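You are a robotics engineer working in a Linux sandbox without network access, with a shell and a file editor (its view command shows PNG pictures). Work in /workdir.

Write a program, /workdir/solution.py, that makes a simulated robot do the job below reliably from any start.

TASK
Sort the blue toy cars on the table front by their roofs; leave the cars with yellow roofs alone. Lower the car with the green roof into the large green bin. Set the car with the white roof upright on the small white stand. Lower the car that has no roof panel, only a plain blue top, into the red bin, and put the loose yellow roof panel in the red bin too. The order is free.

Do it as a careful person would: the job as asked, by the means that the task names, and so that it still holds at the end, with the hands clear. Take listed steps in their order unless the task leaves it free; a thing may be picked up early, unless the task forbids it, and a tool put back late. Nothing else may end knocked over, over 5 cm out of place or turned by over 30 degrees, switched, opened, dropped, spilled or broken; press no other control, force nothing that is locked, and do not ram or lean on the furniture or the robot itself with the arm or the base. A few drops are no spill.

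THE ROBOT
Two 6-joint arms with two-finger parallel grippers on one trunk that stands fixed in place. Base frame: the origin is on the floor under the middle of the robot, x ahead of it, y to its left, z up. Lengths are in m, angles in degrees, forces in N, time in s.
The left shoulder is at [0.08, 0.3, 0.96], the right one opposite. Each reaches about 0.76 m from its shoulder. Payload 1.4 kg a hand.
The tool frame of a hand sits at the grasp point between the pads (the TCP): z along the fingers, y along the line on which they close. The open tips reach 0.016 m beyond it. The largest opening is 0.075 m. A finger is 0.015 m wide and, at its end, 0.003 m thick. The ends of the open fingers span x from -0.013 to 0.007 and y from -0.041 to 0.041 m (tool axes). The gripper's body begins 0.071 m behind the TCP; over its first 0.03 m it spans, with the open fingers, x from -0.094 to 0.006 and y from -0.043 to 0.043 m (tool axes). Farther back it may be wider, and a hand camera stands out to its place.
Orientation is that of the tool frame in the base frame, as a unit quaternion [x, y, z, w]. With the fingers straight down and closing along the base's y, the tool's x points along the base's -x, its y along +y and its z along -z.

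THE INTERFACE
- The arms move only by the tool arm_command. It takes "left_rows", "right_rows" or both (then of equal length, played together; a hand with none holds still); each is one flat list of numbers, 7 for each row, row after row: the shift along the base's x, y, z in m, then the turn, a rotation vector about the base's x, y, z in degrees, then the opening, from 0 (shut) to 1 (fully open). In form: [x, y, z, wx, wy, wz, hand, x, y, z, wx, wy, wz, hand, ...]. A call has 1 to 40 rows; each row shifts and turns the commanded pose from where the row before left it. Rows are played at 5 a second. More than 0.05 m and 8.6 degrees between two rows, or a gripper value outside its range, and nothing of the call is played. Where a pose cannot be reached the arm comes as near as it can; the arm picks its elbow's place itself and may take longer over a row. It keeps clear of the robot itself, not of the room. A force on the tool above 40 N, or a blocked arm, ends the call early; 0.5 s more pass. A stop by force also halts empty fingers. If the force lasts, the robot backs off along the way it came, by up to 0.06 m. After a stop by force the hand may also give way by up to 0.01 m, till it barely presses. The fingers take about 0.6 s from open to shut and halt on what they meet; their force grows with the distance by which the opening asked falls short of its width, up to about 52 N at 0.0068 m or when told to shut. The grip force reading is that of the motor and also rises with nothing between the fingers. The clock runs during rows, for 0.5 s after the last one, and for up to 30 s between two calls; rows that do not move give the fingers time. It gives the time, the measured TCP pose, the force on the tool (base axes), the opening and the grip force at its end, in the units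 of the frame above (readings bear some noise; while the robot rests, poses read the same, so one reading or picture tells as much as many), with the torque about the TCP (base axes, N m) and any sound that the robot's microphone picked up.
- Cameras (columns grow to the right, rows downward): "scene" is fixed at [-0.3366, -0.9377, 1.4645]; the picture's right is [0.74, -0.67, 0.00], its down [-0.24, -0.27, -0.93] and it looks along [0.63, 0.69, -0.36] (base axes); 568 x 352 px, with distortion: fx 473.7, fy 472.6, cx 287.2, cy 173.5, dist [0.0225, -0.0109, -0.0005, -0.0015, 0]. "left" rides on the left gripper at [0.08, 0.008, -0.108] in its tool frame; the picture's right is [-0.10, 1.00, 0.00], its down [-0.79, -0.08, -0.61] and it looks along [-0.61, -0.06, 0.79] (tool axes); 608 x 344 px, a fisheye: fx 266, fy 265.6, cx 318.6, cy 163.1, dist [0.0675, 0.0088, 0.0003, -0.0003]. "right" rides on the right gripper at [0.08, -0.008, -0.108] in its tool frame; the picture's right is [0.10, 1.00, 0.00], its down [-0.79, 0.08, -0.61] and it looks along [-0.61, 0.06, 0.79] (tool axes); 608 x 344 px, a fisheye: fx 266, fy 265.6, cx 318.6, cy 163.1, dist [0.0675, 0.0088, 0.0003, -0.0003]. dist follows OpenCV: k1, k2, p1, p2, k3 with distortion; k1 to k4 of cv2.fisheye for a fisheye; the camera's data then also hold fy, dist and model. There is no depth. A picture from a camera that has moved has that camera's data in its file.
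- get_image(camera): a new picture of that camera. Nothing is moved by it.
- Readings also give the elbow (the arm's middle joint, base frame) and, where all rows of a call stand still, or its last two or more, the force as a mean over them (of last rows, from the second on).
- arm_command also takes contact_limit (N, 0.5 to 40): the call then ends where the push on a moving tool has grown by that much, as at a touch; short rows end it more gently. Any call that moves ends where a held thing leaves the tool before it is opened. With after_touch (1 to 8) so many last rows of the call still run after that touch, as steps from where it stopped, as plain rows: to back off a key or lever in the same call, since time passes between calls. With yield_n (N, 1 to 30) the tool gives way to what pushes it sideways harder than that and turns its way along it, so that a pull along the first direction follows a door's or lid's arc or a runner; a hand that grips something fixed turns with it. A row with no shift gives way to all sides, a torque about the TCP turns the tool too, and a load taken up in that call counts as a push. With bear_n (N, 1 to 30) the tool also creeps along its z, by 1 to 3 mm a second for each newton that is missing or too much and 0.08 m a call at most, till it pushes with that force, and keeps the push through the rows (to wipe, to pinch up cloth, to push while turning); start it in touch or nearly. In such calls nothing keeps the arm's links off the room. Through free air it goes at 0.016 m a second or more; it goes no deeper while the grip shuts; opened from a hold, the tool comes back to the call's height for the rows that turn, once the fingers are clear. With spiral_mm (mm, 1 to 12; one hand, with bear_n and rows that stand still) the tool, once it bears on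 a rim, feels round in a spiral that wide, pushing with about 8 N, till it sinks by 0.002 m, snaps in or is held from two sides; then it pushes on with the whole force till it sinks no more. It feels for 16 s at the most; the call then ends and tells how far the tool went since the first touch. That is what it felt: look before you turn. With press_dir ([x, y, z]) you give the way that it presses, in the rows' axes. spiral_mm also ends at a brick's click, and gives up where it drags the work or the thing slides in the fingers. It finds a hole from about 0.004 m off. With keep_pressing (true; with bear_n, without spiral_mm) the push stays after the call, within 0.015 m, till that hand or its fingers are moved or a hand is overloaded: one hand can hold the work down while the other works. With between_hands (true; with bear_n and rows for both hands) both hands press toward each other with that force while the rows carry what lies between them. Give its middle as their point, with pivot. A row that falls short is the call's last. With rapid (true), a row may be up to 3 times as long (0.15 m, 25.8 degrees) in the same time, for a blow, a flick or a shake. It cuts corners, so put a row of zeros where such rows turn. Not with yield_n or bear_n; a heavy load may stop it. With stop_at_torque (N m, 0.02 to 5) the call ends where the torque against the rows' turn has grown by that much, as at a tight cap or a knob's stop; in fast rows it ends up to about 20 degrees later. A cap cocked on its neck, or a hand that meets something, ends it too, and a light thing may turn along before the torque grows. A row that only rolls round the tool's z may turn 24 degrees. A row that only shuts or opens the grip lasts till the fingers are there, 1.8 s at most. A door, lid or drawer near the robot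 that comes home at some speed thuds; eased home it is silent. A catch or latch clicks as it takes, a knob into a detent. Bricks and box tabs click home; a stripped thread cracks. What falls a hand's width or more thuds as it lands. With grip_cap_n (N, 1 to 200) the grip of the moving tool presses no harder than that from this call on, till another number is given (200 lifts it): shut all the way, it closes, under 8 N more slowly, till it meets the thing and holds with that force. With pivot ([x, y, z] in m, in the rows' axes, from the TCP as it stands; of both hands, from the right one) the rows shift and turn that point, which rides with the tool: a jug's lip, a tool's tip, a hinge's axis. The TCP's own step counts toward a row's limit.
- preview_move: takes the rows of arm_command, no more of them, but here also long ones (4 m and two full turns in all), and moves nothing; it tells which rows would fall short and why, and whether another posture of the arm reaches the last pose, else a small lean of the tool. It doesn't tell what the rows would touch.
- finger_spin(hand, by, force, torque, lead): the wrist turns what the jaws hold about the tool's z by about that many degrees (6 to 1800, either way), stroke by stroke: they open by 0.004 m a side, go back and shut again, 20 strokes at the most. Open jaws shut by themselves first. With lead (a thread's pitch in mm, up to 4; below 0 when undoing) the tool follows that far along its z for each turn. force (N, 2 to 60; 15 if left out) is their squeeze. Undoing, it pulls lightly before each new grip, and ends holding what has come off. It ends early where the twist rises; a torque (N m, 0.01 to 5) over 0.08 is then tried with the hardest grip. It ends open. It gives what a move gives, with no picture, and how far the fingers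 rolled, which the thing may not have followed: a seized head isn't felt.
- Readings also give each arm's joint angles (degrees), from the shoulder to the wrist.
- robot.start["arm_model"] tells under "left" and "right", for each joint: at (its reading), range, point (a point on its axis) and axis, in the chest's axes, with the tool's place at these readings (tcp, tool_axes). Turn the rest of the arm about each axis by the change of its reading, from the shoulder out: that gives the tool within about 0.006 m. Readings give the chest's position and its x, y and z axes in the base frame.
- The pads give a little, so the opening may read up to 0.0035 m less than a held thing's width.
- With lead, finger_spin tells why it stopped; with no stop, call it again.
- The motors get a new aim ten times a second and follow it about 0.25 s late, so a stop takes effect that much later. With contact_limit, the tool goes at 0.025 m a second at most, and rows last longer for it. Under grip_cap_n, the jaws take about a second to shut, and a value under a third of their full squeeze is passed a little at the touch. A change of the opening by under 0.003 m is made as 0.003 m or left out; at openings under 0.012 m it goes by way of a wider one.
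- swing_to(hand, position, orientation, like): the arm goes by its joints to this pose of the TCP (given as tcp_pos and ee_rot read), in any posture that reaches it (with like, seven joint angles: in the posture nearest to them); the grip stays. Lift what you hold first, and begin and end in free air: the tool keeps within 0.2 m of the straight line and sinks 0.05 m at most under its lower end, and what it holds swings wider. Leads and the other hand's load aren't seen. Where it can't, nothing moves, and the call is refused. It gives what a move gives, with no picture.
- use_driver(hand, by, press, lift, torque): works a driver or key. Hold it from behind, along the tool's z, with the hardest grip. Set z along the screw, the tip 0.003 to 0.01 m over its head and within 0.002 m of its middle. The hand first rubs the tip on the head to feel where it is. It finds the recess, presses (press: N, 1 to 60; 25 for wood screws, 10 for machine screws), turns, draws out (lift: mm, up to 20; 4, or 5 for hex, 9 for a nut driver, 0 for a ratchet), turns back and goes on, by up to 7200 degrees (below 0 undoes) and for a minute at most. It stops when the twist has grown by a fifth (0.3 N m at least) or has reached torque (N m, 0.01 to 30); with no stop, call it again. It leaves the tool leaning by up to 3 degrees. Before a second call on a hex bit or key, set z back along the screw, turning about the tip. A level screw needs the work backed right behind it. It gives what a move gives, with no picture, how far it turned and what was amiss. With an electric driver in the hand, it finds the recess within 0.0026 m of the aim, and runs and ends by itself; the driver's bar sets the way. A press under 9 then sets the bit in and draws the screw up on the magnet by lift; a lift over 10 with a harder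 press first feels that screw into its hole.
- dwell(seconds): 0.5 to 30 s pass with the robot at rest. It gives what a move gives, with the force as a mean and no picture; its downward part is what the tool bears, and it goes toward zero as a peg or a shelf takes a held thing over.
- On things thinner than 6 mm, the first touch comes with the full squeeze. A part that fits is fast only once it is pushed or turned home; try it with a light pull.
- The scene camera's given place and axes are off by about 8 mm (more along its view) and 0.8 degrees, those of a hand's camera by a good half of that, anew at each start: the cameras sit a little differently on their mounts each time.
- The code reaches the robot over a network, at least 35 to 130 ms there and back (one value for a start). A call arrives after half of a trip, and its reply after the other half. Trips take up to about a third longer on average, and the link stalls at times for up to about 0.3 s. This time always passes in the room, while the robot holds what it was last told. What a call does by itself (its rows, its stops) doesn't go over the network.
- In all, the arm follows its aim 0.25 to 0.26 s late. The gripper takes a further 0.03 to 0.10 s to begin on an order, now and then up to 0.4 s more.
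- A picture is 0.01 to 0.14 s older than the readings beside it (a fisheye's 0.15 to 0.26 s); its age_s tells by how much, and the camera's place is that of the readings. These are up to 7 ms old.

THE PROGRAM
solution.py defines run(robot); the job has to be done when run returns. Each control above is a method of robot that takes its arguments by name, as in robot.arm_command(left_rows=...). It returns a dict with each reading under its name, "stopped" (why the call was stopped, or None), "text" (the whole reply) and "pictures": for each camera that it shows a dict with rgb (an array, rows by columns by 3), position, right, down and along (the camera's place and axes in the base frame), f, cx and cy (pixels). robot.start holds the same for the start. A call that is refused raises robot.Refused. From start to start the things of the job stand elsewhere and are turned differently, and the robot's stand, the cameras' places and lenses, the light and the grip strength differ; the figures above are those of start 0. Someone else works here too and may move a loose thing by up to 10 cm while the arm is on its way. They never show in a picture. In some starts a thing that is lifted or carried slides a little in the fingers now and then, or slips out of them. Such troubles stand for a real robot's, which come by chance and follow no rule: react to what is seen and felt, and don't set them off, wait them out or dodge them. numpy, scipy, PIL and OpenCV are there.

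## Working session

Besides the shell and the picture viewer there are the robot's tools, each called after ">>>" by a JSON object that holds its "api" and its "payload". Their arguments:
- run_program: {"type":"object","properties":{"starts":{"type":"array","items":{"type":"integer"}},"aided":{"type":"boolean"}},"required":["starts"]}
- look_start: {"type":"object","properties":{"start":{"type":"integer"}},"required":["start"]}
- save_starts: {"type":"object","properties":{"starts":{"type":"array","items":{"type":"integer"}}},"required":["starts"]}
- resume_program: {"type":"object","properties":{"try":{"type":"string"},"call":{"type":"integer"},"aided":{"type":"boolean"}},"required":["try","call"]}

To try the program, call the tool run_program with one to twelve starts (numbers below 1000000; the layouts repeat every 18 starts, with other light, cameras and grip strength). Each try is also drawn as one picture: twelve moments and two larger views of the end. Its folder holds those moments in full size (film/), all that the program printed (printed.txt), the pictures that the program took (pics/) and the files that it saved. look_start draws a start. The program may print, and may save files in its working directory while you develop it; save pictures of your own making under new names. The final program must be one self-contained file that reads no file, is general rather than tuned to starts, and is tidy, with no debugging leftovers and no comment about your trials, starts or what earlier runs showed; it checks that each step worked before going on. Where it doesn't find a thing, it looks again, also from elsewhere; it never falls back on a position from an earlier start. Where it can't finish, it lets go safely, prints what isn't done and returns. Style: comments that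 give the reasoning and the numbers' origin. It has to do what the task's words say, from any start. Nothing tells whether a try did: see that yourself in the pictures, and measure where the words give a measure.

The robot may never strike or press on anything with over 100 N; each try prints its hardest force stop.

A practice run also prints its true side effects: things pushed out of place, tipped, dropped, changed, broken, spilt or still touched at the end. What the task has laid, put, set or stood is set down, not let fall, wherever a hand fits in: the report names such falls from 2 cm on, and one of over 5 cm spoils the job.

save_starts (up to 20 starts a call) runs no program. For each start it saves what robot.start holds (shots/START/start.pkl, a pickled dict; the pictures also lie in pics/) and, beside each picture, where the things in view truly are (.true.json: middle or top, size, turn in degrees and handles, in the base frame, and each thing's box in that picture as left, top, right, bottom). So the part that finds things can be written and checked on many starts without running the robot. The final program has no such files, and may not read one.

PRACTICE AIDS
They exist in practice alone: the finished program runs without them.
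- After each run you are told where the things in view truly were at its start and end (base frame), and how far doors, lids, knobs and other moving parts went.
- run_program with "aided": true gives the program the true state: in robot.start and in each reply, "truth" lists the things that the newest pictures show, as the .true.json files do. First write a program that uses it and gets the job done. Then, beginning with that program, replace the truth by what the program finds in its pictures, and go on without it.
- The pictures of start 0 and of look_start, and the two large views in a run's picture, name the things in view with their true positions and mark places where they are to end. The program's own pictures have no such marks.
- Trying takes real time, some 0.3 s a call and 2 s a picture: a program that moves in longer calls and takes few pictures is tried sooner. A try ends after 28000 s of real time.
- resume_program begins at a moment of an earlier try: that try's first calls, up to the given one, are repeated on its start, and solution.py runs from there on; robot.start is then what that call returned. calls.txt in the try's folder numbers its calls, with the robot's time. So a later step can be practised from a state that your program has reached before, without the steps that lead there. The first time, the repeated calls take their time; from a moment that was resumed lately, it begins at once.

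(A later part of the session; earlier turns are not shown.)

```bash
cd /workdir && cat src/70_plan*
```

```text
# ---------------------------------------------------------------- planning a move of one thing

OPEN = 0.075
TIP = np.array([(x, y, 0.016) for x in (-0.005, 0.006) for y in (-0.5, 0.5)])  # y is in openings


def crowding(clearance):
    return (over(WANTED - clearance) / (8 * MM)) ** 2


class Grip:
    """A way to take a thing. In its frame z points out of the thing and the fingers close along y;
    its origin is where the lowest corner of the fingertips belongs. The hand may lean about y."""

    def __init__(self, frame, width, leeway, dislike=0.0):
        self.frame, self.width, self.leeway, self.dislike = frame, width, leeway, dislike

    def misfit(self, tool):
        """For the tool's pose in the thing's frame."""
        local = inverse(self.frame) @ tool
        tips = moved(local, TIP * [1, self.width, 1])
        along, across, _ = np.moveaxis(tips.mean(-2), -1, 0)
        lean = np.arctan2(local[..., 0, 2], -local[..., 2, 2])
        return np.stack([tips[..., 2].min(-1) / (0.2 * MM), across / (0.2 * MM), (along / self.leeway) ** 2 * 3,
                         along / self.leeway, local[..., 0, 1] / (0.4 * DEG), local[..., 2, 1] / (1.5 * DEG),
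                         (lean - 20 * DEG) / (18 * DEG), over(np.abs(lean - 33 * DEG) - 53 * DEG) / DEG,
                         self.dislike + 0 * lean], -1)


def grips_of(thing):
    """A car is 84 mm wide, so it is taken by its cabin, with the fingertips just above its shoulders.
    A roof panel, on a car or loose, can also be taken by its front and rear edges."""
    if thing.shape.colour == YELLOW:
        ways = [(0, -1.5, 0, 0.057, 1), (0, -1.5, 90, 0.045, 0)]
    elif thing.shape.paints[-1] == BLUE:
        ways = [(-14, 49, 0, 0.052, 0)]
    else:
        ways = [(-16, 49, 0, 0.057, 0), (-18, 57, 90, 0.045, 6)]
    return [Grip(upright(x * MM, 0, z * MM, (turn + half) * DEG), width, 10 * MM, dislike)
            for x, z, turn, width, dislike in ways for half in (0, 180)]


class Site:
    """Where a thing is to rest: at the frame's origin, either way round, give or take so much."""

    def __init__(self, frame, shift, turn, tilt, fall, opening=OPEN, on_bench=False):
        self.frame, self.opening, self.on_bench = frame, opening, on_bench
        self.shift, self.turn, self.tilt, self.fall = shift * MM, turn * DEG, tilt * DEG, fall * MM
        self.roomy = shift > 5

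    def samples(self, chance, count):
        x, y = chance.normal(0, min(self.shift, 0.06) * 0.7, (2, count))
        turn = chance.normal(0, min(self.turn, 4), count) + np.pi * chance.integers(2, size=count)
        return self.frame @ upright(x, y, 0, turn)

    def misfit(self, room, thing, pose, tool, width):
        local = inverse(self.frame) @ pose
        lowest = moved(local, thing.shape.corners)[..., 2].min(-1) - thing.shape.low[2]
        tips = moved(inverse(self.frame) @ tool, TIP * [1, width, 1])[..., 2].min(-1)
        fall = moved(local, thing.shape.middle[None])[..., 0, 2] - thing.shape.middle[2]
        # From 2 cm on it is a drop, not a setting down.
        terms = [local[..., :2, 3] / self.shift, local[..., 1, 0] / self.turn, local[..., :2, 2] / self.tilt,
                 lowest / self.fall, over(fall - 14 * MM) / (1.5 * MM), over(-np.minimum(lowest, tips + 2 * MM)) / (0.2 * MM)]
        if self.roomy:
            clearance = room.load_clearance(thing, pose)
            terms.append(crowding(clearance))
        if self.on_bench:  # well away from the other things, so that the hand gets at them
            edge = room.world.outside(moved(pose, thing.shape.corners), bench=True).max(-1)
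            terms += [over(edge + 15 * MM) / (2 * MM), over(0.07 - clearance) / 0.04]
        return joined(*terms)


def exactly(pose):
    return Site(pose, 0.2, 0.2, 0.2, 0.2)


def site_in(world, home):
    """The stand's lips leave a car 3 mm each way. In a bin the fingers open no more than they must."""
    frame = world.pose(home) @ upright(0, 0, home.floor, 0)
    return Site(frame, 0.5, 0.7, 1.5, 0.5) if home is world.stand else Site(frame, 30, 1e4, 3.5, 2, opening=12 * MM)


def site_on_bench(world, near=None):
    """Any free place among the things or, with near, about that pose."""
    if near is not None:
        return Site(near, 12, 8, 1.5, 0.5, on_bench=True)
    return Site(upright(*world.feet.mean(0), BENCH, 0), 120, 1e4, 0.5, 0.5, on_bench=True)


def posture_misfit(room, q, width):
    """Crowding, joints near their limits, and less than 15 mm of reach to spare for corrections."""
    spare = 0.516 * (1 - np.cos((q[..., 2] - STRAIGHT_ELBOW) / 2))  # upper arm and forearm are 0.516 m
    return joined(crowding(room.hand_clearance(q, min(OPEN, width))), room.arm.strain(q), over(15 * MM - spare) / (3 * MM))


class Plan:
    def __init__(self, cost, arm, grip, grasp, postures):
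        self.cost, self.arm, self.grip, self.grasp, self.postures = cost, arm, grip, grasp, postures


def plans_for(world, arm, thing, source, target):
    """For each grip the best way to take the thing at the source and set it down at the target."""
    room, chance, plans = Room(world, arm, but=None if source.on_bench else thing, alone=True), world.chance, []
    for grip in grips_of(thing):
        count = 60
        lean, along = chance.uniform(-10 * DEG, 85 * DEG, count), chance.uniform(-1, 1, count) * grip.leeway
        grasps = grip.frame @ leaning(along - 0.016 * np.sin(lean), 0, 0.016 * np.cos(lean) + 0.004, 0, lean)
        starts = source.samples(chance, count) if source.roomy else source.frame
        tools = np.concatenate([starts @ grasps, target.samples(chance, count) @ grasps])
        postures, costs = world.postures_for(arm, tools)
        hopeful = np.argsort(costs[:count] + costs[count:])[:40]
        if (costs[:count] + costs[count:]).min() > 60 ** 2:
            continue

        def misfit(x):
            grasp, terms = pose_of(x[..., 12:] * [.2, .2, .2, 1, 1, 1]), []
            grasp = grip.frame @ leaning(0, 0, 0, 0, 30 * DEG) @ grasp
            for site, q in ((source, x[..., :6]), (target, x[..., 6:12])):
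                tool = world.tool(arm, q)
                terms += [site.misfit(room, thing, tool @ inverse(grasp), tool, grip.width),
                          posture_misfit(room, q, grip.width + site.opening)]
            return joined(grip.misfit(grasp), *terms)
        steps = step_of(inverse(grip.frame @ leaning(0, 0, 0, 0, 30 * DEG)) @ grasps) / [.2, .2, .2, 1, 1, 1]
        x = np.hstack([postures[:count], postures[count:], steps])[hopeful]
        for keep, rounds in ((10, 0), (3, 15), (1, 40)):
            x, costs = minimise(misfit, x, rounds)
            x, costs = x[np.argsort(costs)[:keep]], np.sort(costs)
        grasp = grip.frame @ leaning(0, 0, 0, 0, 30 * DEG) @ pose_of(x[0, 12:] * [.2, .2, .2, 1, 1, 1])
        plans.append(Plan(costs[0], arm, grip, grasp, (x[0, :6], x[0, 6:12])))
    return plans


def best_plan(world, thing, source, target):
    plans = [plan for arm in world.arms for plan in plans_for(world, arm, thing, source, target)]
    return min(plans, key=lambda plan: plan.cost, default=Plan(np.inf, None, None, None, None))


def posture_to_take(world, thing, plan, seed):
    """The plan's grasp, fitted to where the thing is now believed to be. Also returns its cost."""
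    room, back = Room(world, plan.arm, but=thing), inverse(world.pose(thing))

    def misfit(q):
        grasp = back @ world.tool(plan.arm, q)
        return joined(plan.grip.misfit(grasp), gap(grasp, plan.grasp) / sigmas(2, 2, 2, 0.7, 0.7),
                      posture_misfit(room, q, OPEN))
    postures, costs = minimise(misfit, [seed], 12)
    return postures[0], costs[0]


def posture_to_set_down(world, thing, site, seed=None):
    """The same for a held thing and its site. Without a seed, postures all over the site are tried."""
    arm, grasp = thing.holder, world.grasp(thing)
    room = Room(world, arm)

    def misfit(q):
        tool = world.tool(arm, q)
        return joined(site.misfit(room, thing, tool @ grasp, tool, arm.width),
                      posture_misfit(room, q, arm.width + site.opening))
    seeds = world.postures_for(arm, site.samples(world.chance, 40) @ inverse(grasp))[0] if seed is None else [seed]
    postures, costs = minimise(misfit, seeds, 20)
    return postures[costs.argmin()], costs.min()
```

```bash
cd /workdir && cat src/80_job*
```

```text
# ---------------------------------------------------------------- the job

# The first looks of each hand: distance from its shoulder, height over the bench, heading (outward), lean.
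SURVEY = [(0.22, 0.28, 20, 24), (0.26, 0.29, -15, 30), (0.36, 0.27, -45, 33), (0.48, 0.22, -28, 43)]
TOO_COSTLY = 400  # a plan of this cost grazes something or drops its load by more than 4 cm
DETOUR = 30  # the cost that is put on setting a thing down on the way
EMPTY = 0.02  # fingers that are nearer than this hold nothing: the narrowest grip is 45 mm


class Job:
    def __init__(self, robot):
        world = self.world = World(robot)
        # The panel goes in before the car, which would leave it no room on the bin's floor.
        self.homes = {world.green_car: world.green_bin, world.panel: world.red_bin,
                      world.plain_car: world.red_bin, world.white_car: world.stand}

    def go(self, arm, q, pace=1.0):
        arm.follow(Room(self.world, arm).route(q), pace)

    def survey(self):
        world = self.world
        for arm in world.arms:  # a hand may begin low among the things, so it first goes straight up
            arm.follow([q for q in Room(world, arm).rise(arm.q) if world.tool(arm, q)[2, 3] < BENCH + 0.2]
                       + [arm.rest])
        for arm in world.arms:
            side = np.sign(arm.points[0, 1])
            for reach, height, heading, lean in SURVEY:
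                heading *= side * DEG
                x, y = arm.points[0, :2] + reach * np.array([np.cos(heading), np.sin(heading)])
                arm.follow(world.postures_for(arm, leaning(x, y, BENCH + height, heading, lean * DEG)[None])[0], 1.5)
                world.look(arm)
            arm.follow([arm.rest], 1.5)

    def look_at(self, point, arm=None):
        arm = arm or self.world.arms[int(point[1] < 0)]
        self.make_way(self.world.other(arm))
        self.go(arm, Room(self.world, arm).viewpoint(point), 1.5)
        return self.world.look(arm)

    def make_way(self, arm):
        if np.abs(arm.q - arm.rest).max() > 3 * DEG:
            self.go(arm, arm.rest, 1.5)

    def find(self, thing):
        """Looks along the bench front until the thing shows, beginning where it was last."""
        spots = np.array([(x, y, BENCH) for x in (0.45, 0.65) for y in np.arange(-0.45, 0.5, 0.15)])
        looks = [(spot, None) for spot in spots]
        if thing.last_place is not None:
            looks.sort(key=lambda look: norm(look[0] - thing.last_place))
            looks = [(thing.last_place, None)] + [(thing.last_place, arm) for arm in self.world.arms] + looks
        for spot, arm in looks:
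            if thing.base is None:
                self.look_at(spot, arm)
        if thing.base is None:
            raise Trouble(f'{thing.name} was not found')

    def lose(self, thing):
        thing.last_place = np.append(self.world.pose(thing)[:2, 3], BENCH)
        thing.base = thing.holder = None

    def inspect(self, thing):
        """A close look, so that what follows rests on where the thing is now."""
        if thing.base is not None and thing not in self.look_at(self.world.pose(thing)[:3, 3]):
            self.lose(thing)
        self.find(thing)

    def is_home(self, thing):
        world = self.world
        return (thing.base is not None and not thing.holder
                and world.support(thing, world.pose(thing)) is self.homes[thing])

    def sort(self, thing):
        """One attempt to bring the thing to its home."""
        world, home = self.world, self.homes[thing]
        self.find(home)
        if thing is world.panel:
            self.uncover_panel()
        self.inspect(thing)
        if self.is_home(thing):
            return
        direct = best_plan(world, thing, exactly(world.pose(thing)), site_in(world, home))
        if direct.cost > DETOUR + 15:
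            first, cost, place = self.detour(thing, home)
            if cost + DETOUR < min(direct.cost, TOO_COSTLY):
                self.move(thing, first, place=place)
                direct = best_plan(world, thing, exactly(world.pose(thing)), site_in(world, home))
        self.move(thing, direct, home)

    def detour(self, thing, home):
        """A place on the bench from which the home is easy to reach: the plan to get there, the cost of
        both legs, and the place."""
        world = self.world
        second = best_plan(world, thing, site_on_bench(world), site_in(world, home))
        if second.arm is None:
            return second, np.inf, None
        place = world.at_rest(thing, world.tool(second.arm, second.postures[0]) @ inverse(second.grasp))
        first = best_plan(world, thing, exactly(world.pose(thing)), site_on_bench(world, place))
        return first, first.cost + second.cost, place

    def uncover_panel(self):
        """The car with no roof may stand over the panel. Then it is set aside first."""
        world, car, panel = self.world, self.world.plain_car, self.world.panel
        if self.is_home(car) or panel.last_place is not None:
            return
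        self.inspect(car)
        if panel.base is not None:
            corners = moved(inverse(world.pose(car)) @ world.pose(panel), panel.shape.corners)
            if car.shape.distance(corners).min() > 15 * MM:
                return
        first, _, place = self.detour(car, world.red_bin)
        was = world.pose(car)[:3, 3]
        self.move(car, first, place=place)
        panel.last_place = was

    def move(self, thing, plan, home=None, place=None):
        """Carries the thing as planned, to its home or to a place on the bench."""
        if plan.cost > TOO_COSTLY:
            raise Trouble(f'no safe way was found to move {thing.name}')
        world, arm = self.world, plan.arm
        helper = world.other(arm)
        if home:  # the load hides its home from the hand's own camera, so the other hand watches
            self.make_way(arm)
            room = Room(world, helper)
            for q in np.linspace(*plan.postures, 4):
                room.avoid(arm, q)
                room.avoid(arm, Room(world, arm, alone=True).above(q, 0.15))
            self.go(helper, room.viewpoint(world.pose(home)[:3, 3] + [0, 0, 0.04], aside=0.15), 1.5)
            if home not in world.look(helper):
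                self.inspect(home)
        else:
            self.make_way(helper)
        self.take(thing, plan)
        self.set_down(thing, plan.postures[1], home, place)

    def approach(self, arm, q, refit, watch, stages):
        """Comes down on the posture q by stages (height, tolerance). At each, watch() takes pictures and
        refit() adapts the posture to them; the stage is repeated until the hand is where it should be."""
        world, scale = self.world, np.array([1, 1, 1, 0.06, 0.06, 0.06])
        q = refit(q)
        for height, within in stages:
            for _ in range(5):
                self.go(arm, Room(world, arm).above(q, height), 1 if height > 0.04 else 0.6)
                arm.settle(within / 2)
                watch(height)
                q = refit(q)
                off = norm(gap(world.tool(arm, Room(world, arm).above(q, height)), world.tool(arm)) * scale)
                if off < within:
                    break
            if off > 2 * within:
                raise Trouble(f'the {arm.hand} hand did not get into place')
        return q

    def take(self, thing, plan):
        """Comes down around the thing, shuts the fingers and lifts it a little."""
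        world, arm, planned = self.world, plan.arm, self.world.pose(thing)

        def refit(q):
            q, cost = posture_to_take(world, thing, plan, q)
            change = gap(world.pose(thing), planned)
            if cost > TOO_COSTLY or norm(change[:3]) > 0.025 or norm(change[3:]) > 12 * DEG:
                raise Trouble(f'{thing.name} has moved')
            return q

        def watch(height):
            if thing not in world.look(arm):
                raise Trouble(f'{thing.name} is not where it was')
        arm.grip(1.0)
        # The last 9 mm go without corrections, which would only press the fingertips on what they touch.
        arm.follow([self.approach(arm, plan.postures[0], refit, watch, [(0.05, 10 * MM), (9 * MM, 3 * MM)])], 0.3)
        arm.grip(0.0)
        if abs(arm.width - plan.grip.width) > 6 * MM:
            arm.grip(1.0)
            raise Trouble(f'the fingers missed {thing.name}')
        world.put(thing, inverse(world.tool(arm)) @ world.pose(thing), SLID, arm)
        arm.weight, arm.weight_at = thing.weight, moved(thing.base, thing.shape.middle[None])[0]
        self.go(arm, Room(world, arm).above(arm.q, 0.025), 0.5)
        self.check_hold(thing)

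    def check_hold(self, thing):
        if thing not in self.world.look(thing.holder) or thing.holder.width < EMPTY:
            raise Trouble(f'{thing.name} is not in the hand as it should be')

    def set_down(self, thing, q, home=None, place=None):
        """Lowers the held thing into or onto its home, or else onto the bench near the place."""
        world, arm = self.world, thing.holder

        def site():
            return site_in(world, home) if home else site_on_bench(world, place)

        def refit(q):
            q, cost = posture_to_set_down(world, thing, site(), q)
            if cost > TOO_COSTLY / 4:
                q, cost = min((q, cost), posture_to_set_down(world, thing, site()), key=lambda pair: pair[1])
            if cost > TOO_COSTLY:
                raise Trouble(f'{thing.name} cannot be set down as it is held')
            return q

        def watch(height):
            self.check_hold(thing)
            if home:
                world.look(world.other(arm))
        stages = ([(0.05, 10 * MM), (12 * MM, 2 * MM)] if home is world.stand else
                  [(0.14, 15 * MM), (0.02, 6 * MM)] if home else [(0.05, 15 * MM), (0.02, 6 * MM)])
        self.let_go(thing, self.approach(arm, q, refit, watch, stages), site())
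        if thing not in world.look(arm):
            self.inspect(thing)

    def let_go(self, thing, q, site):
        """The thing goes down till it touches, and 2 mm more: the soft arm makes under 2 N of that."""
        world, arm = self.world, thing.holder
        tool = world.tool(arm, q)
        lowest = moved(tool @ world.grasp(thing), thing.shape.corners)[:, 2].min() - thing.shape.low[2]
        tool[2, 3] -= lowest - site.frame[2, 3] + 2 * MM
        down = minimise(lambda x: joined(gap(tool, world.tool(arm, x)) * LEVER / MM, (x - q) / DEG), [q], 4)[0][0]
        arm.follow([down], 0.3)
        arm.weight = 0.0  # the support bears it now; else the arm would spring up as the fingers open
        arm.follow([down])
        world.look(arm)
        arm.grip(min(1.0, (arm.width + site.opening) / OPEN))
        world.put(thing, world.at_rest(thing, world.pose(thing)), thing.seated + 1.5 * NUDGED)
        self.go(arm, Room(world, arm, but=thing).above(arm.q, 0.04), 0.5)

    def free_hands(self):
        """After trouble: notes what has slipped out, and sets what is still held down on the bench."""
        world = self.world
        for arm in world.arms:
            thing = world.held_by(arm)
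            if thing and arm.width < EMPTY:
                arm.weight = 0.0
                self.lose(thing)
                arm.follow([Room(world, arm).above(arm.q, 0.06)], 0.5)
                arm.grip(1.0)
            elif thing:
                self.make_way(world.other(arm))
                site = site_on_bench(world)
                q = posture_to_set_down(world, thing, site)[0]
                self.go(arm, Room(world, arm).above(q, 0.03))
                arm.settle()
                world.look(arm)
                self.let_go(thing, posture_to_set_down(world, thing, site, q)[0], site)

    def run(self):
        self.survey()
        for thing in self.homes:
            for _ in range(4):
                if not self.is_home(thing):
                    try:
                        self.free_hands()
                        self.sort(thing)
                    except Trouble as trouble:
                        print(trouble)
        self.free_hands()
        for arm in self.world.arms:
            self.make_way(arm)
        print('not done:', [thing.name for thing in self.homes if not self.is_home(thing)])


def run(robot):
    Job(robot).run()
```

```bash
cd /workdir && ls dev runs v && cat dev/trace.py dev/rec.py dev/bel.py dev/sub.py dev/mkres.py dev/t5.py dev/crop.py dev/calls.py
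```

```text
dev:
bel.py
calls.py
cam.py
camtruth.py
carve.npy
carve.py
crop.py
e1.py
e2.py
e3.py
e4.py
e5.py
e6.py
e7.py
err.py
exlib.py
exlib2.py
fiterr.py
gov.py
ident.py
ident2.py
inhand.py
kin.py
layouts.py
lib.py
logm.py
mkres.py
model3.py
mont.py
ov.py
ovl.py
plot.py
rec.py
recm.py
rect.py
refine.py
rf2.py
rf3.py
set3.py
sfm.pkl
sfm.py
sub.py
t1.py
t2.py
t5.py
tplan.py
trace.py
truth.py
tstand.py
tsurvey.py
x2.pkl

runs:
003_start1
004_start3
005_start3
006_start3
007_start3
008_start3
009_start1
009_start8
010_start0
011_start0
011_start14
011_start6
012_start0
013_start0
013_start14
014_start0
014_start14
014_start3
015_start1
015_start2
015_start4
015_start5
015_start6
015_start7
015_start8
015_start9
016_start4
017_start4
018_start4
019_start4

v:
a.png
a3.png
a4.png
all0.png
all1.png
all2.png
all3.png
all4.png
all5.png
b.png
fm_left.png
fm_right.png

# ---- development only: a trace of the main steps
def _short(w): return {w.green_bin:'gbin',w.red_bin:'rbin',w.green_car:'green',w.white_car:'white',w.plain_car:'plain',w.panel:'panel',w.stand:'stand'}
_LOG=[]
def _log(*a):
    _LOG.append(' '.join(str(x) for x in a)); open('trace.txt','w').write('\n'.join(_LOG)+'\n')
_look=World.look
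def look(w,arm):
    seen=_look(w,arm); S=_short(w); n=len(w.robot.log)-1
    w.robot.beliefs.append((n,arm.hand,{S[t]:(w.pose(t),t.holder and t.holder.hand) for t in w.known()},w.camera(arm),[w.tool(a) for a in w.arms],[S[t] for t in seen],[a.width for a in w.arms]))
    _log('  look#%d call %d'%(len(w.robot.beliefs)-1,n),arm.hand[0],'tcp',np.round(w.tool(arm)[:3,3],3),'w %.1f'%(arm.width/MM),*[S[t] for t in seen]); return seen
World.look=look
_best=best_plan
def best_plan(w,thing,a,b):
    p=_best(w,thing,a,b)
    if p.arm: L=inverse(p.grip.frame)@p.grasp; _log('plan',_short(w)[thing],p.arm.hand,'cost %.0f width %.0f lean %.0f'%(p.cost,p.grip.width/MM,np.arctan2(L[0,2],-L[2,2])/DEG),'bench'*a.on_bench,'->','bench'*b.on_bench)
    else: _log('plan',_short(w)[thing],None)
    return p
World.look=look
_ti=Trouble.__init__
def _tinit(s,*a): _ti(s,*a); _log('TROUBLE',*a)
Trouble.__init__=_tinit
for _n in('take','set_down'):
    def _wrap(f,n):
        def g(s,thing,*a,**k): _log(n.upper(),_short(s.world)[thing]); return f(s,thing,*a,**k)
        return g
    setattr(Job,_n,_wrap(getattr(Job,_n),_n))


# ---- development only: records every call and reply
import pickle as _pickle, traceback as _tb, time as _time
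np.set_printoptions(precision=3, suppress=True, linewidth=170)
class _Rec:
    def __init__(s, robot):
        s.beliefs = []; s._r = robot; s.Refused = robot.Refused; s.start = robot.start; s.log = [('start', {}, s._pack(robot.start))]
    def _pack(s, r):
        r = dict(r)
        if r.get('pictures'):
            r['pictures'] = {c: {**p, 'rgb': cv2.imencode('.png', p['rgb'])[1]} for c, p in r['pictures'].items()}
        return r
    def __getattr__(s, name):
        f = getattr(s._r, name)
        def call(**k):
            try: r = f(**k)
            except s.Refused as e:
                s.log.append((name, k, ('refused', str(e)))); raise
            s.log.append((name, k, s._pack(r))); return r
        return call
_run = run
def run(robot):
    rec = _Rec(robot)
    try: _run(rec)
    except Exception: _tb.print_exc()
    _pickle.dump(rec.log, open('rec.pkl', 'wb')); _pickle.dump(rec.beliefs, open('beliefs.pkl', 'wb'))
import sys; sys.path.insert(0,'/workdir/dev')
from lib import *
from ovl import *
SH=dict(gbin=bin_shape(GREEN),rbin=bin_shape(RED),green=car_shape(GREEN),white=car_shape(WHITE),plain=car_shape(BLUE),panel=Shape(roof_panel(YELLOW,0,0),YELLOW),stand=stand_shape())
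def rundir(d): return glob.glob('/workdir/runs/'+d+'*')[0]
def beliefs(d): d=rundir(d); return load(d),pickle.load(open(d+'/beliefs.pkl','rb'))
if __name__=='__main__':
    # bel.py cols scale run:idx,idx   (negative scale: no overlay)
    cols=int(sys.argv[1]); sc=float(sys.argv[2]); ims=[]
    for a in sys.argv[3:]:
        d,idx=a.split(':'); log,B=beliefs(d)
        for i in map(int,idx.split(',')):
            n,hand,things,cam,tools,seen,widths=B[i]; data=log[n][2]['pictures'][hand]; pic=Picture(data); back=inverse(cam)
            items=[(SH[k],back@P) for k,(P,h) in things.items()]+[(fingers_shape(max(w,2e-4)),back@T) for w,T in zip(widths,tools)]
            im=draw(pic,data['rgb'],items if sc>0 else [],abs(sc),others=[(HAND_BODY,back@T) for T in tools])
            cv2.putText(im,'%s #%d %s %s'%(d,i,hand[0],' '.join(seen)),(5,im.shape[0]-8),0,0.55,(0,255,255),2); ims.append(im)
    sheet(ims,cols)
def sub(f,*pairs):
    s=open(f).read()
    for a,b in zip(pairs[::2],pairs[1::2]):
        assert s.count(a)==1,(f,s.count(a),a)
        s=s.replace(a,b)
    open(f,'w').write(s)
def cut(f,a,b,new):
    s=open(f).read(); assert s.count(a)==1,(s.count(a),a); i=s.index(a); j=s.index(b,i) if b else len(s)
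    open(f,'w').write(s[:i]+new+s[j:])
# mkres.py RUN [test file]: a dev build that can begin in the middle of that run
import sys,pickle,glob,subprocess
st=pickle.load(open(glob.glob('/workdir/runs/'+sys.argv[1]+'*')[0]+'/rec.pkl','rb'))[0][2]
subprocess.run('/workdir/build.sh',stdout=subprocess.DEVNULL)
s=open('/workdir/solution.py').read()
s=s.replace('''    rec = _Rec(robot)
''','''    class _R:
        def __getattr__(s,n): return getattr(robot,n)
    r=_R(); st=dict(robot.dwell(seconds=0.5)); st['arm_model']=%r
    st['pictures']={h:robot.get_image(camera=h)['pictures'][h] for h in HANDS}; r.start=st
    rec = _Rec(r)
'''%(st['arm_model'],))
if len(sys.argv)>2: s+=open(sys.argv[2]).read()
open('/workdir/solution.py','w').write(s)
import sys; sys.path.insert(0,'/workdir/dev')
from bel import *
rng=np.random.default_rng(0)
def ctx(d,i,k):
    log,B=beliefs(d); n,hand,things,cam,tools,seen,widths=B[i]; pic=Picture(log[n][2]['pictures'][hand]); back=inverse(cam)
    oth=[(SH[j],back@P) for j,(P,h) in things.items() if j!=k]+[(fingers_shape(max(w,2e-4)),back@T) for w,T in zip(widths,tools)]+[(HAND_BODY,back@T) for T in tools]
    return pic,back@things[k][0],oth,back@tools[HANDS.index(hand)],widths[HANDS.index(hand)]
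if __name__=='__main__':
  for d,I in (('015_start4',[44,45,46,48,50]),('014_start14',[22,23,24]),('015_start7',[55,56,58]),('015_start9',[53,54,55]),('015_start5',[22,23])):
    for i in I:
        pic,P,oth,T,w=ctx(d,i,'plain'); f=pic.fit(SH['plain'],P,np.diag(sigmas(5,5,5,5,5)**2),oth,rng)
        if f is None: continue
        L=inverse(f.pose)@T; tips=moved(L,TIP*[1,w,1])/MM
        print(d,i,'%.2f'%f.agreement,'tips z',tips[:,2].round(1),'x %.1f'%tips[:,0].mean(),'lean %.1f'%np.degrees(np.arctan2(L[0,2],-L[2,2])),'w %.1f'%(w/MM))
  for d,i in (('015_start1',36),('015_start1',46),('015_start1',66),('014_start14',36),('015_start1',34)):
    pic,P,oth,T,w=ctx(d,i,'panel'); px=pic.around(SH['panel'],P,0.04,2500); _,wh,_,_=pic.first_hits([(SH['panel'],P)]+oth,pic.rays(px))
    hsv=cv2.cvtColor(pic.rgb+6,cv2.COLOR_RGB2HSV)[px[:,1],px[:,0]]; hsv[:,0]=(hsv[:,0]+180)%360-180
    print(d,i,'panel',np.percentile(hsv[wh==0],[10,50,90],axis=0).T.round(2).tolist(),'bin hue',np.percentile(hsv[wh>0,0],[10,50,90,99]).round())
import sys; sys.path.insert(0,'/workdir/dev')
from bel import *
# crop.py thing cols scale w h run:idx,..   (negative scale: no overlay)
th=sys.argv[1]; cols=int(sys.argv[2]); sc=float(sys.argv[3]); W,H=int(sys.argv[4]),int(sys.argv[5]); ims=[]
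for a in sys.argv[6:]:
    d,idx=a.split(':'); log,B=beliefs(d)
    for i in map(int,idx.split(',')):
        n,hand,things,cam,tools,seen,widths=B[i]; data=log[n][2]['pictures'][hand]; pic=Picture(data); back=inverse(cam)
        items={k:(SH[k],back@P) for k,(P,h) in things.items()}; rob=[(fingers_shape(max(w,2e-4)),back@T) for w,T in zip(widths,tools)]
        im=draw(pic,data['rgb'],[items[th]] if sc>0 else [],abs(sc),others=[v for k,v in items.items() if k!=th]+rob)
        c=(pic.pixels(moved(items[th][1],SH[th].middle[None]))[0]*abs(sc)).astype(int).clip([0,0],im.shape[1::-1])
        im=np.pad(im,((H,H),(W,W),(0,0)))[c[1]+H//2:c[1]+H//2+H,c[0]+W//2:c[0]+W//2+W].copy(); cv2.putText(im,'#%d'%i,(5,18),0,0.6,(0,255,255),2); ims.append(im)
sheet(ims,cols)
import sys; sys.path.insert(0,'/workdir/dev')
from bel import *
log=load(rundir(sys.argv[1])); a,b=int(sys.argv[2]),int(sys.argv[3])
for i in range(a,b+1):
    n,k,r=log[i]
    if n=='get_image': print(i,'img',k['camera']); continue
    h=[x for x in HANDS if x+'_rows' in k][0]; rows=np.reshape(k[h+'_rows'],(-1,7))
    print(i,'t %.1f'%r['time'],h[0],len(rows),'rows d',(rows[:,:3].sum(0)/MM).round(1),'rot',rows[:,3:6].sum(0).round(1),'op %.2f'%rows[-1,6],'tcp',np.round(np.array(r[h+'_tcp_pos'])/MM,1),'w %.1f g %.0f'%(r[h+'_gripper_width']/MM,r[h+'_gripper_force']),'F',np.round(r[h+'_wrist_force']),(r['stopped'] or '')[:40])
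```

View /workdir/start0/pics/000_scene.png

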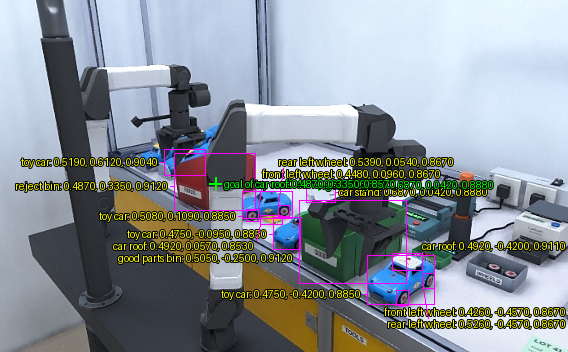

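```bash
cd /workdir && ls runs/015_start1 runs/019_start4 && cat runs/015_start1/trace.txt | cut -c1-130 | head -150; cat dev/layouts.py
```

```text
runs/015_start1:
beliefs.pkl
calls.txt
film
film.png
pics
printed.txt
rec.pkl
solution.py
trace.txt

runs/019_start4:
beliefs.pkl
calls.txt
film
film.png
pics
printed.txt
rec.pkl
solution.py
trace.txt
  look#0 call 4 l tcp [0.267 0.375 1.123] w 74.9 rbin plain green
  look#1 call 6 l tcp [0.312 0.234 1.141] w 74.9 rbin plain green
  look#2 call 8 l tcp [0.312 0.045 1.121] w 74.9 rbin plain green gbin
  look#3 call 10 l tcp [0.484 0.077 1.071] w 74.9 rbin gbin green stand
  look#4 call 13 r tcp [ 0.268 -0.378  1.123] w 74.9 gbin green plain white
  look#5 call 15 r tcp [ 0.308 -0.237  1.142] w 74.9 gbin white green plain
  look#6 call 17 r tcp [ 0.313 -0.045  1.117] w 74.9 gbin green plain stand
  look#7 call 19 r tcp [ 0.483 -0.072  1.066] w 74.9 gbin green rbin plain stand
  look#8 call 22 r tcp [ 0.478 -0.119  1.01 ] w 74.9 gbin green stand
plan green right cost 30 width 57 lean 35  -> 
  look#9 call 25 l tcp [0.418 0.015 1.088] w 74.9 gbin plain green stand
TAKE green
  look#10 call 28 r tcp [ 0.577 -0.097  0.957] w 74.9 gbin green plain rbin stand panel
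  look#11 call 32 r tcp [ 0.579 -0.096  0.925] w 74.9 gbin green plain rbin stand panel
  look#12 call 36 r tcp [ 0.581 -0.095  0.938] w 55.4 gbin green plain rbin stand panel
SET_DOWN green
  look#13 call 38 r tcp [ 0.599 -0.259  1.073] w 55.4 gbin green stand
  look#14 call 39 l tcp [0.417 0.014 1.09 ] w 74.9 gbin plain green stand
  look#15 call 42 r tcp [ 0.592 -0.255  0.949] w 55.4 gbin green
  look#16 call 43 l tcp [0.418 0.014 1.09 ] w 74.9 gbin plain stand
  look#17 call 46 r tcp [ 0.595 -0.255  0.928] w 55.4 gbin
  look#18 call 49 r tcp [ 0.593 -0.254  0.964] w 67.4 gbin green stand
  look#19 call 52 l tcp [0.483 0.156 1.007] w 74.9 rbin plain stand
plan plain left cost 34 width 52 lean 61 bench -> 
plan plain right cost 5 width 52 lean 59  -> bench
TAKE plain
  look#20 call 57 r tcp [0.568 0.116 0.959] w 74.9 plain rbin stand
  look#21 call 61 r tcp [0.565 0.119 0.924] w 74.9 plain rbin stand
  look#22 call 65 r tcp [0.563 0.119 0.93 ] w 53.5 plain rbin stand
SET_DOWN plain
  look#23 call 67 r tcp [ 0.589 -0.073  0.967] w 53.3 gbin plain rbin panel
  look#24 call 71 r tcp [ 0.59  -0.077  0.932] w 53.3 gbin plain rbin panel
  look#25 call 74 r tcp [ 0.591 -0.077  0.915] w 53.3 gbin plain rbin stand panel
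  look#26 call 77 r tcp [ 0.59  -0.078  0.949] w 74.9 gbin plain rbin stand panel
  look#27 call 80 l tcp [0.508 0.112 1.008] w 74.9 plain stand panel
plan panel left cost 149 width 57 lean 42  -> 
plan panel left cost 181 width 57 lean 44 bench -> 
plan panel left cost 11 width 57 lean 39  -> bench
  look#28 call 83 r tcp [ 0.417 -0.04   1.105] w 74.9 gbin plain rbin green panel
TAKE panel
  look#29 call 86 l tcp [0.573 0.06  0.912] w 74.9 gbin plain rbin stand panel
  look#30 call 89 l tcp [0.577 0.059 0.874] w 74.9 plain rbin stand panel
  look#31 call 93 l tcp [0.576 0.064 0.882] w 55.2 plain rbin stand panel
SET_DOWN panel
  look#32 call 95 l tcp [0.578 0.328 1.028] w 55.2 rbin panel stand
  look#33 call 96 r tcp [ 0.417 -0.039  1.106] w 74.9 gbin plain rbin green panel
  look#34 call 98 l tcp [0.73  0.332 1.016] w 55.2 rbin panel stand
  look#35 call 99 r tcp [ 0.417 -0.039  1.106] w 74.9 gbin plain rbin green
  look#36 call 103 l tcp [0.718 0.377 0.897] w 55.2 rbin
TROUBLE the loose yellow roof panel is not in the hand as it should be
  look#37 call 112 l tcp [0.579 0.065 0.896] w 55.2 stand plain panel
  look#38 call 115 l tcp [0.581 0.065 0.863] w 55.2 stand panel
  look#39 call 119 l tcp [0.507 0.105 1.007] w 74.9 plain stand panel
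plan panel left cost 147 width 45 lean 29  -> 
plan panel left cost 150 width 45 lean 46 bench -> 
plan panel left cost 1 width 45 lean 41  -> bench
  look#40 call 122 r tcp [ 0.438 -0.039  1.122] w 74.9 gbin rbin plain green panel
TAKE panel
  look#41 call 125 l tcp [0.583 0.054 0.917] w 74.9 gbin plain rbin stand panel
  look#42 call 128 l tcp [0.582 0.055 0.874] w 74.9 plain gbin rbin panel
  look#43 call 132 l tcp [0.582 0.053 0.895] w 43.7 gbin plain rbin stand panel
SET_DOWN panel
  look#44 call 135 l tcp [0.743 0.347 1.016] w 43.7 rbin panel
  look#45 call 136 r tcp [ 0.438 -0.038  1.122] w 74.9 gbin rbin plain green
  look#46 call 139 l tcp [0.725 0.371 0.901] w 43.7 rbin
TROUBLE the loose yellow roof panel is not in the hand as it should be
  look#47 call 149 l tcp [0.584 0.05  0.903] w 43.7 gbin plain rbin stand panel
  look#48 call 152 l tcp [0.581 0.052 0.869] w 43.7 plain gbin rbin panel
  look#49 call 156 l tcp [0.505 0.107 1.004] w 74.6 plain stand panel
plan panel left cost 147 width 45 lean 30  -> 
plan panel left cost 100 width 57 lean 48 bench -> 
plan panel left cost 10 width 45 lean 30  -> bench
TAKE panel
  look#50 call 159 l tcp [0.578 0.044 0.915] w 74.6 gbin plain rbin stand panel
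  look#51 call 162 l tcp [0.578 0.052 0.873] w 74.6 plain gbin rbin panel
  look#52 call 166 l tcp [0.581 0.051 0.907] w 43.7 gbin plain rbin stand panel
SET_DOWN panel
  look#53 call 168 l tcp [0.547 0.035 0.914] w 43.7 gbin rbin plain stand panel
  look#54 call 171 l tcp [0.544 0.032 0.886] w 43.7 gbin plain rbin panel
  look#55 call 174 l tcp [0.545 0.031 0.869] w 43.7 gbin plain rbin panel
  look#56 call 177 l tcp [0.543 0.024 0.902] w 74.6 gbin plain rbin stand panel
plan panel left cost 145 width 45 lean 44  -> 
  look#57 call 180 r tcp [ 0.372 -0.042  1.102] w 74.9 gbin plain green stand panel
  look#58 call 183 l tcp [0.571 0.365 1.014] w 74.6 rbin
TAKE panel
  look#59 call 186 l tcp [0.539 0.032 0.912] w 74.6 gbin rbin plain stand panel
  look#60 call 193 l tcp [0.537 0.031 0.874] w 74.6 gbin plain rbin panel
  look#61 call 197 l tcp [0.537 0.031 0.888] w 43.7 gbin plain rbin stand panel
SET_DOWN panel
  look#62 call 199 l tcp [0.657 0.405 1.021] w 43.7 rbin panel
  look#63 call 200 r tcp [ 0.269 -0.303  1.131] w 74.9 gbin white plain
  look#64 call 202 l tcp [0.583 0.325 1.034] w 43.7 rbin panel stand
  look#65 call 203 r tcp [ 0.269 -0.303  1.131] w 74.9 gbin white plain
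  look#66 call 205 l tcp [0.585 0.325 0.914] w 43.7 rbin
TROUBLE the loose yellow roof panel is not in the hand as it should be
  look#67 call 211 l tcp [0.58  0.049 0.896] w 43.7 plain gbin rbin stand panel
  look#68 call 214 l tcp [0.583 0.047 0.874] w 43.7 plain gbin rbin stand panel
  look#69 call 218 l tcp [0.511 0.102 1.003] w 74.9 plain stand panel
plan panel left cost 135 width 45 lean 46  -> 
plan panel left cost 151 width 57 lean 41 bench -> 
plan panel left cost 4 width 57 lean 46  -> bench
  look#70 call 221 r tcp [ 0.423 -0.069  1.084] w 74.9 gbin green plain panel
  look#71 call 224 l tcp [0.57  0.366 1.011] w 74.9 rbin
TAKE panel
  look#72 call 227 l tcp [0.582 0.045 0.915] w 74.9 gbin plain rbin stand panel
  look#73 call 234 l tcp [0.579 0.046 0.873] w 74.9 plain gbin rbin panel
TROUBLE the fingers missed the loose yellow roof panel
  look#74 call 240 r tcp [ 0.493 -0.114  1.008] w 74.9 gbin green plain stand panel
plan plain left cost 79 width 52 lean 54  -> 
plan plain left cost 171 width 52 lean 64 bench -> 
plan plain right cost 59 width 52 lean 43  -> bench
  look#75 call 242 r tcp [ 0.234 -0.021  1.106] w 74.9
  look#76 call 245 l tcp [0.572 0.365 1.011] w 74.9 rbin
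TAKE plain
  look#77 call 248 l tcp [ 0.587 -0.08   0.962] w 74.9 gbin plain rbin stand
  look#78 call 256 l tcp [ 0.587 -0.08   0.925] w 74.9 gbin plain rbin stand panel
  look#79 call 260 l tcp [ 0.589 -0.08   0.935] w 57.6 plain gbin rbin stand panel
SET_DOWN plain
  look#80 call 262 l tcp [0.674 0.411 1.073] w 57.6 rbin plain panel
  look#81 call 263 r tcp [ 0.268 -0.302  1.133] w 74.9 gbin white
  look#82 call 266 l tcp [0.676 0.41  0.951] w 57.4 rbin
TROUBLE the car with no roof panel is not in the hand as it should be
  look#83 call 275 l tcp [ 0.583 -0.086  0.942] w 57.4 plain gbin stand panel
  look#84 call 278 l tcp [ 0.585 -0.088  0.912] w 57.4 gbin plain stand panel
  look#85 call 283 r tcp [ 0.501 -0.128  1.006] w 74.9 gbin green plain panel
plan plain left cost 86 width 52 lean 61  -> 
plan plain left cost 38 width 52 lean 60 bench -> 
plan plain left cost 5 width 52 lean 57  -> bench
TAKE plain
  look#86 call 287 l tcp [ 0.591 -0.091  0.961] w 74.9 gbin plain stand
  look#87 call 291 l tcp [ 0.591 -0.089  0.922] w 74.9 gbin plain stand panel
  look#88 call 295 l tcp [ 0.595 -0.089  0.94 ] w 54.2 plain gbin stand panel
SET_DOWN plain
  look#89 call 297 l tcp [0.619 0.156 0.962] w 54.2 plain rbin stand
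  look#90 call 300 l tcp [0.619 0.157 0.931] w 54.2 plain rbin stand
  look#91 call 303 l tcp [0.62  0.156 0.912] w 54.2 plain rbin stand panel
  look#92 call 306 l tcp [0.621 0.157 0.944] w 74.9 plain rbin stand
plan plain left cost 50 width 52 lean 42  -> 
  look#93 call 309 r tcp [ 0.462 -0.005  1.094] w 74.9 rbin plain stand panel
TAKE plain
  look#94 call 312 l tcp [0.62  0.155 0.965] w 74.9 plain rbin stand
  look#95 call 315 l tcp [0.619 0.154 0.922] w 74.9 plain rbin stand panel
  look#96 call 321 l tcp [0.618 0.155 0.929] w 74.9 plain rbin stand panel
  look#97 call 325 l tcp [0.617 0.154 0.924] w 74.9 plain rbin stand panel
  look#98 call 329 l tcp [0.622 0.152 0.945] w 52.3 plain rbin stand
SET_DOWN plain
  look#99 call 331 l tcp [0.676 0.404 1.076] w 52.3 rbin plain stand panel
  look#100 call 332 r tcp [ 0.463 -0.004  1.094] w 74.9 rbin stand plain panel
  look#101 call 335 l tcp [0.671 0.413 0.956] w 52.3 rbin
TROUBLE the car with no roof panel is not in the hand as it should be
import json,numpy as np
def layout(s):
    T={}
    for c in ['scene','left','right']:
        for t in json.load(open(f'/workdir/shots/{s}/pics/000_{c}.true.json'))['things']:
            T[(t['name'],tuple(t.get('centre',t.get('top'))))]=t
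    L={}
    cars=sorted([(k[1],t) for k,t in T.items() if k[0]=='toy car' and not t.get('tilt',0)>6],key=lambda a:a[0][1])
    for (n,c),t in T.items():
        e=(c[0],c[1],t.get('yaw',0)-90)
        if n=='good parts bin': L['green_bin']=e
        if n=='reject bin': L['red_bin']=e
        if n=='car stand': L['stand']=e
        if n=='car roof' and c[2]<0.87: L['panel']=e
    for n,(c,t) in zip(['white_car','green_car','plain_car'],cars): L[n]=(c[0],c[1],t['yaw']-90)
    return L
STARTS=[0,1,2,3,4,5,6,7,8,9,10,47,12,13,14,15,16,17]
if __name__=='__main__':
    for s in STARTS:
        L=layout(s); print(s,len(L),*['%s(%.3f %.3f %.0f)'%(k[:7],*L[k]) for k in('plain_car','red_bin','green_bin','stand') if k in L])
```

```bash
cd /workdir && for d in runs/014* runs/015_start[245-9]; do echo "== $d"; grep -E "^plan|TROUBLE" $d/trace.txt | cut -c1-70 | paste -sd'|' ; done; cat dev/truth.py dev/lib.py | head -70
```

```text
== runs/014_start0
plan green right cost 7 width 57 lean 20  -> |plan plain left cost 3 width 52 lean 27 bench -> |plan plain left cost 1 width 52 lean 33  -> bench|plan panel left cost 0 width 45 lean 15  -> |plan plain left cost 15 width 52 lean 33  -> |plan white right cost 8 width 57 lean 67  -> 
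== runs/014_start14
plan green right cost 7 width 57 lean 26  -> |plan plain left cost 5 width 52 lean 31 bench -> |plan plain left cost 1 width 52 lean 29  -> bench|plan panel left cost 1 width 45 lean 18  -> |plan plain left cost 16 width 52 lean 34  -> |plan white right cost 149 width 57 lean 71  -> |plan white left cost 41 width 45 lean 60 bench -> |plan white right cost 0 width 57 lean 29  -> bench|plan white left cost 42 width 45 lean 64  -> 
== runs/014_start3
plan green right cost 8 width 57 lean 31  -> |plan plain left cost 3 width 52 lean 30 bench -> |plan plain left cost 1 width 52 lean 30  -> bench|plan panel left cost 1 width 45 lean 16  -> |plan plain left cost 15 width 52 lean 30  -> |plan white right cost 16 width 57 lean 69  -> 
== runs/015_start2
plan green right cost 7 width 57 lean 22  -> |plan plain left cost 4 width 52 lean 29 bench -> |plan plain left cost 2 width 52 lean 35  -> bench|plan panel left cost 0 width 45 lean 17  -> |plan plain left cost 16 width 52 lean 38  -> |plan white right cost 9 width 57 lean 67  -> 
== runs/015_start4
plan green right cost 8 width 57 lean 29  -> |plan plain left cost 3 width 52 lean 31 bench -> |plan plain left cost 1 width 52 lean 26  -> bench|plan panel left cost 1 width 45 lean 11  -> |plan plain left cost 14 width 52 lean 26  -> |plan white right cost 9 width 57 lean 68  -> |TROUBLE the right arm was stopped: stopped in row 4 (right hand): the |plan white right cost 9 width 57 lean 67  -> |TROUBLE the right arm was stopped: stopped in row 10 (right hand): the|TROUBLE the car with the white roof was not found|TROUBLE the car with the white roof was not found
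== runs/015_start5
plan green right cost 9 width 57 lean 38  -> |plan plain left cost 5 width 52 lean 34 bench -> |plan plain left cost 1 width 52 lean 28  -> bench|plan panel left cost 1 width 45 lean 17  -> |plan plain left cost 16 width 52 lean 29  -> |plan white right cost 23 width 57 lean 68  -> 
== runs/015_start6
plan green right cost 7 width 57 lean 22  -> |plan plain left cost 5 width 52 lean 29 bench -> |plan plain left cost 1 width 52 lean 25  -> bench|plan panel left cost 7 width 45 lean 0  -> |plan plain left cost 11 width 52 lean 22  -> |TROUBLE the car with no roof panel was not found|TROUBLE the car with no roof panel was not found|TROUBLE the car with no roof panel was not found|TROUBLE the car with no roof panel was not found|plan white right cost 5 width 57 lean 60  -> 
== runs/015_start7
plan green right cost 8 width 57 lean 29  -> |plan plain left cost 3 width 52 lean 23 bench -> |plan plain left cost 1 width 52 lean 31  -> bench|plan panel left cost 1 width 45 lean 17  -> |plan plain left cost 14 width 52 lean 20  -> |TROUBLE the car with no roof panel has moved|plan plain left cost 13 width 52 lean 19  -> |TROUBLE the car with no roof panel has moved|plan plain left cost 14 width 52 lean 18  -> |plan white right cost 43 width 57 lean 70  -> 
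== runs/015_start8
plan green right cost 7 width 57 lean 21  -> |plan panel left cost 1 width 45 lean 16  -> |plan plain left cost 15 width 52 lean 10  -> |plan white right cost 7 width 57 lean 63  -> 
== runs/015_start9
plan green right cost 12 width 57 lean 15  -> |plan plain left cost 6 width 52 lean 29 bench -> |plan plain left cost 2 width 52 lean 25  -> bench|plan panel left cost 2 width 45 lean 12  -> |plan plain left cost 10 width 52 lean 30  -> |TROUBLE the car with no roof panel is not in the hand as it should be|plan plain left cost 12 width 52 lean 10  -> |plan white right cost 6 width 57 lean 65  -> 
from lib import *
def true_things(T,w,ref=None):
    "match truth entries to my things by kind and nearness; returns name->pose (x,y,z foot,heading)"
    out={}
    for t in T or []:
        if t['name'] in('good parts bin','reject bin'): out[w.green_bin if t['name'][0]=='g' else w.red_bin]=[t]
        if t['name']=='car stand': out[w.stand]=[t]
        if t['name']=='toy car':
            for c in(w.green_car,w.white_car,w.plain_car): out.setdefault(c,[]).append(t)
        if t['name']=='car roof': out.setdefault(w.panel,[]).append(t)
    return out
SHORT=lambda w:{w.green_bin:'gbin',w.red_bin:'rbin',w.green_car:'green',w.white_car:'white',w.plain_car:'plain',w.panel:'panel',w.stand:'stand'}
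def errors(w,T,only=None):
    tt=true_things(T,w); s=''
    for th in w.known():
        if th not in tt or only and th not in only: continue
        P=w.pose(th); zc={BLUE:0.0345,YELLOW:0.0035,NONE:0.038}.get(th.shape.colour,0.0625); c=moved(P,np.array([[0,0,zc]]))[0]
        t=min(tt[th],key=lambda t:norm(np.array(t.get('centre',t.get('top')))-c)); e=(c-t.get('centre',t.get('top')))/MM
        m=180 if th in(w.stand,w.panel) else 360
        dy=(heading_of(P)/DEG-(t['yaw']-90)+m/2)%m-m/2
        s+=' %s[%.0f %.0f %.0f %.0fd]'%(SHORT(w)[th],*e,dy)
    return s
import sys,pickle,glob,types,os
sys.path.insert(0,'/workdir/dev')
def source(upto='99'):
    return ''.join(open(f).read() for f in sorted(glob.glob('/workdir/src/*.py')) if os.path.basename(f)[:2]<=upto)
open('/tmp/sol_%d.py'%os.getpid(),'w').write(source())
exec(compile(source(),'/tmp/sol_%d.py'%os.getpid(),'exec'))
np.set_printoptions(precision=2,suppress=True,linewidth=190)
def load(d):
    log=pickle.load(open((d if '/' in d else 'runs/'+d)+'/rec.pkl','rb'))
    for n,k,r in log:
        if isinstance(r,dict):
            for p in (r.get('pictures') or {}).values(): p['rgb']=cv2.imdecode(p['rgb'],1)
    return log
class Refused(Exception): pass
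def fake(start): return types.SimpleNamespace(start=start,Refused=Refused)
```

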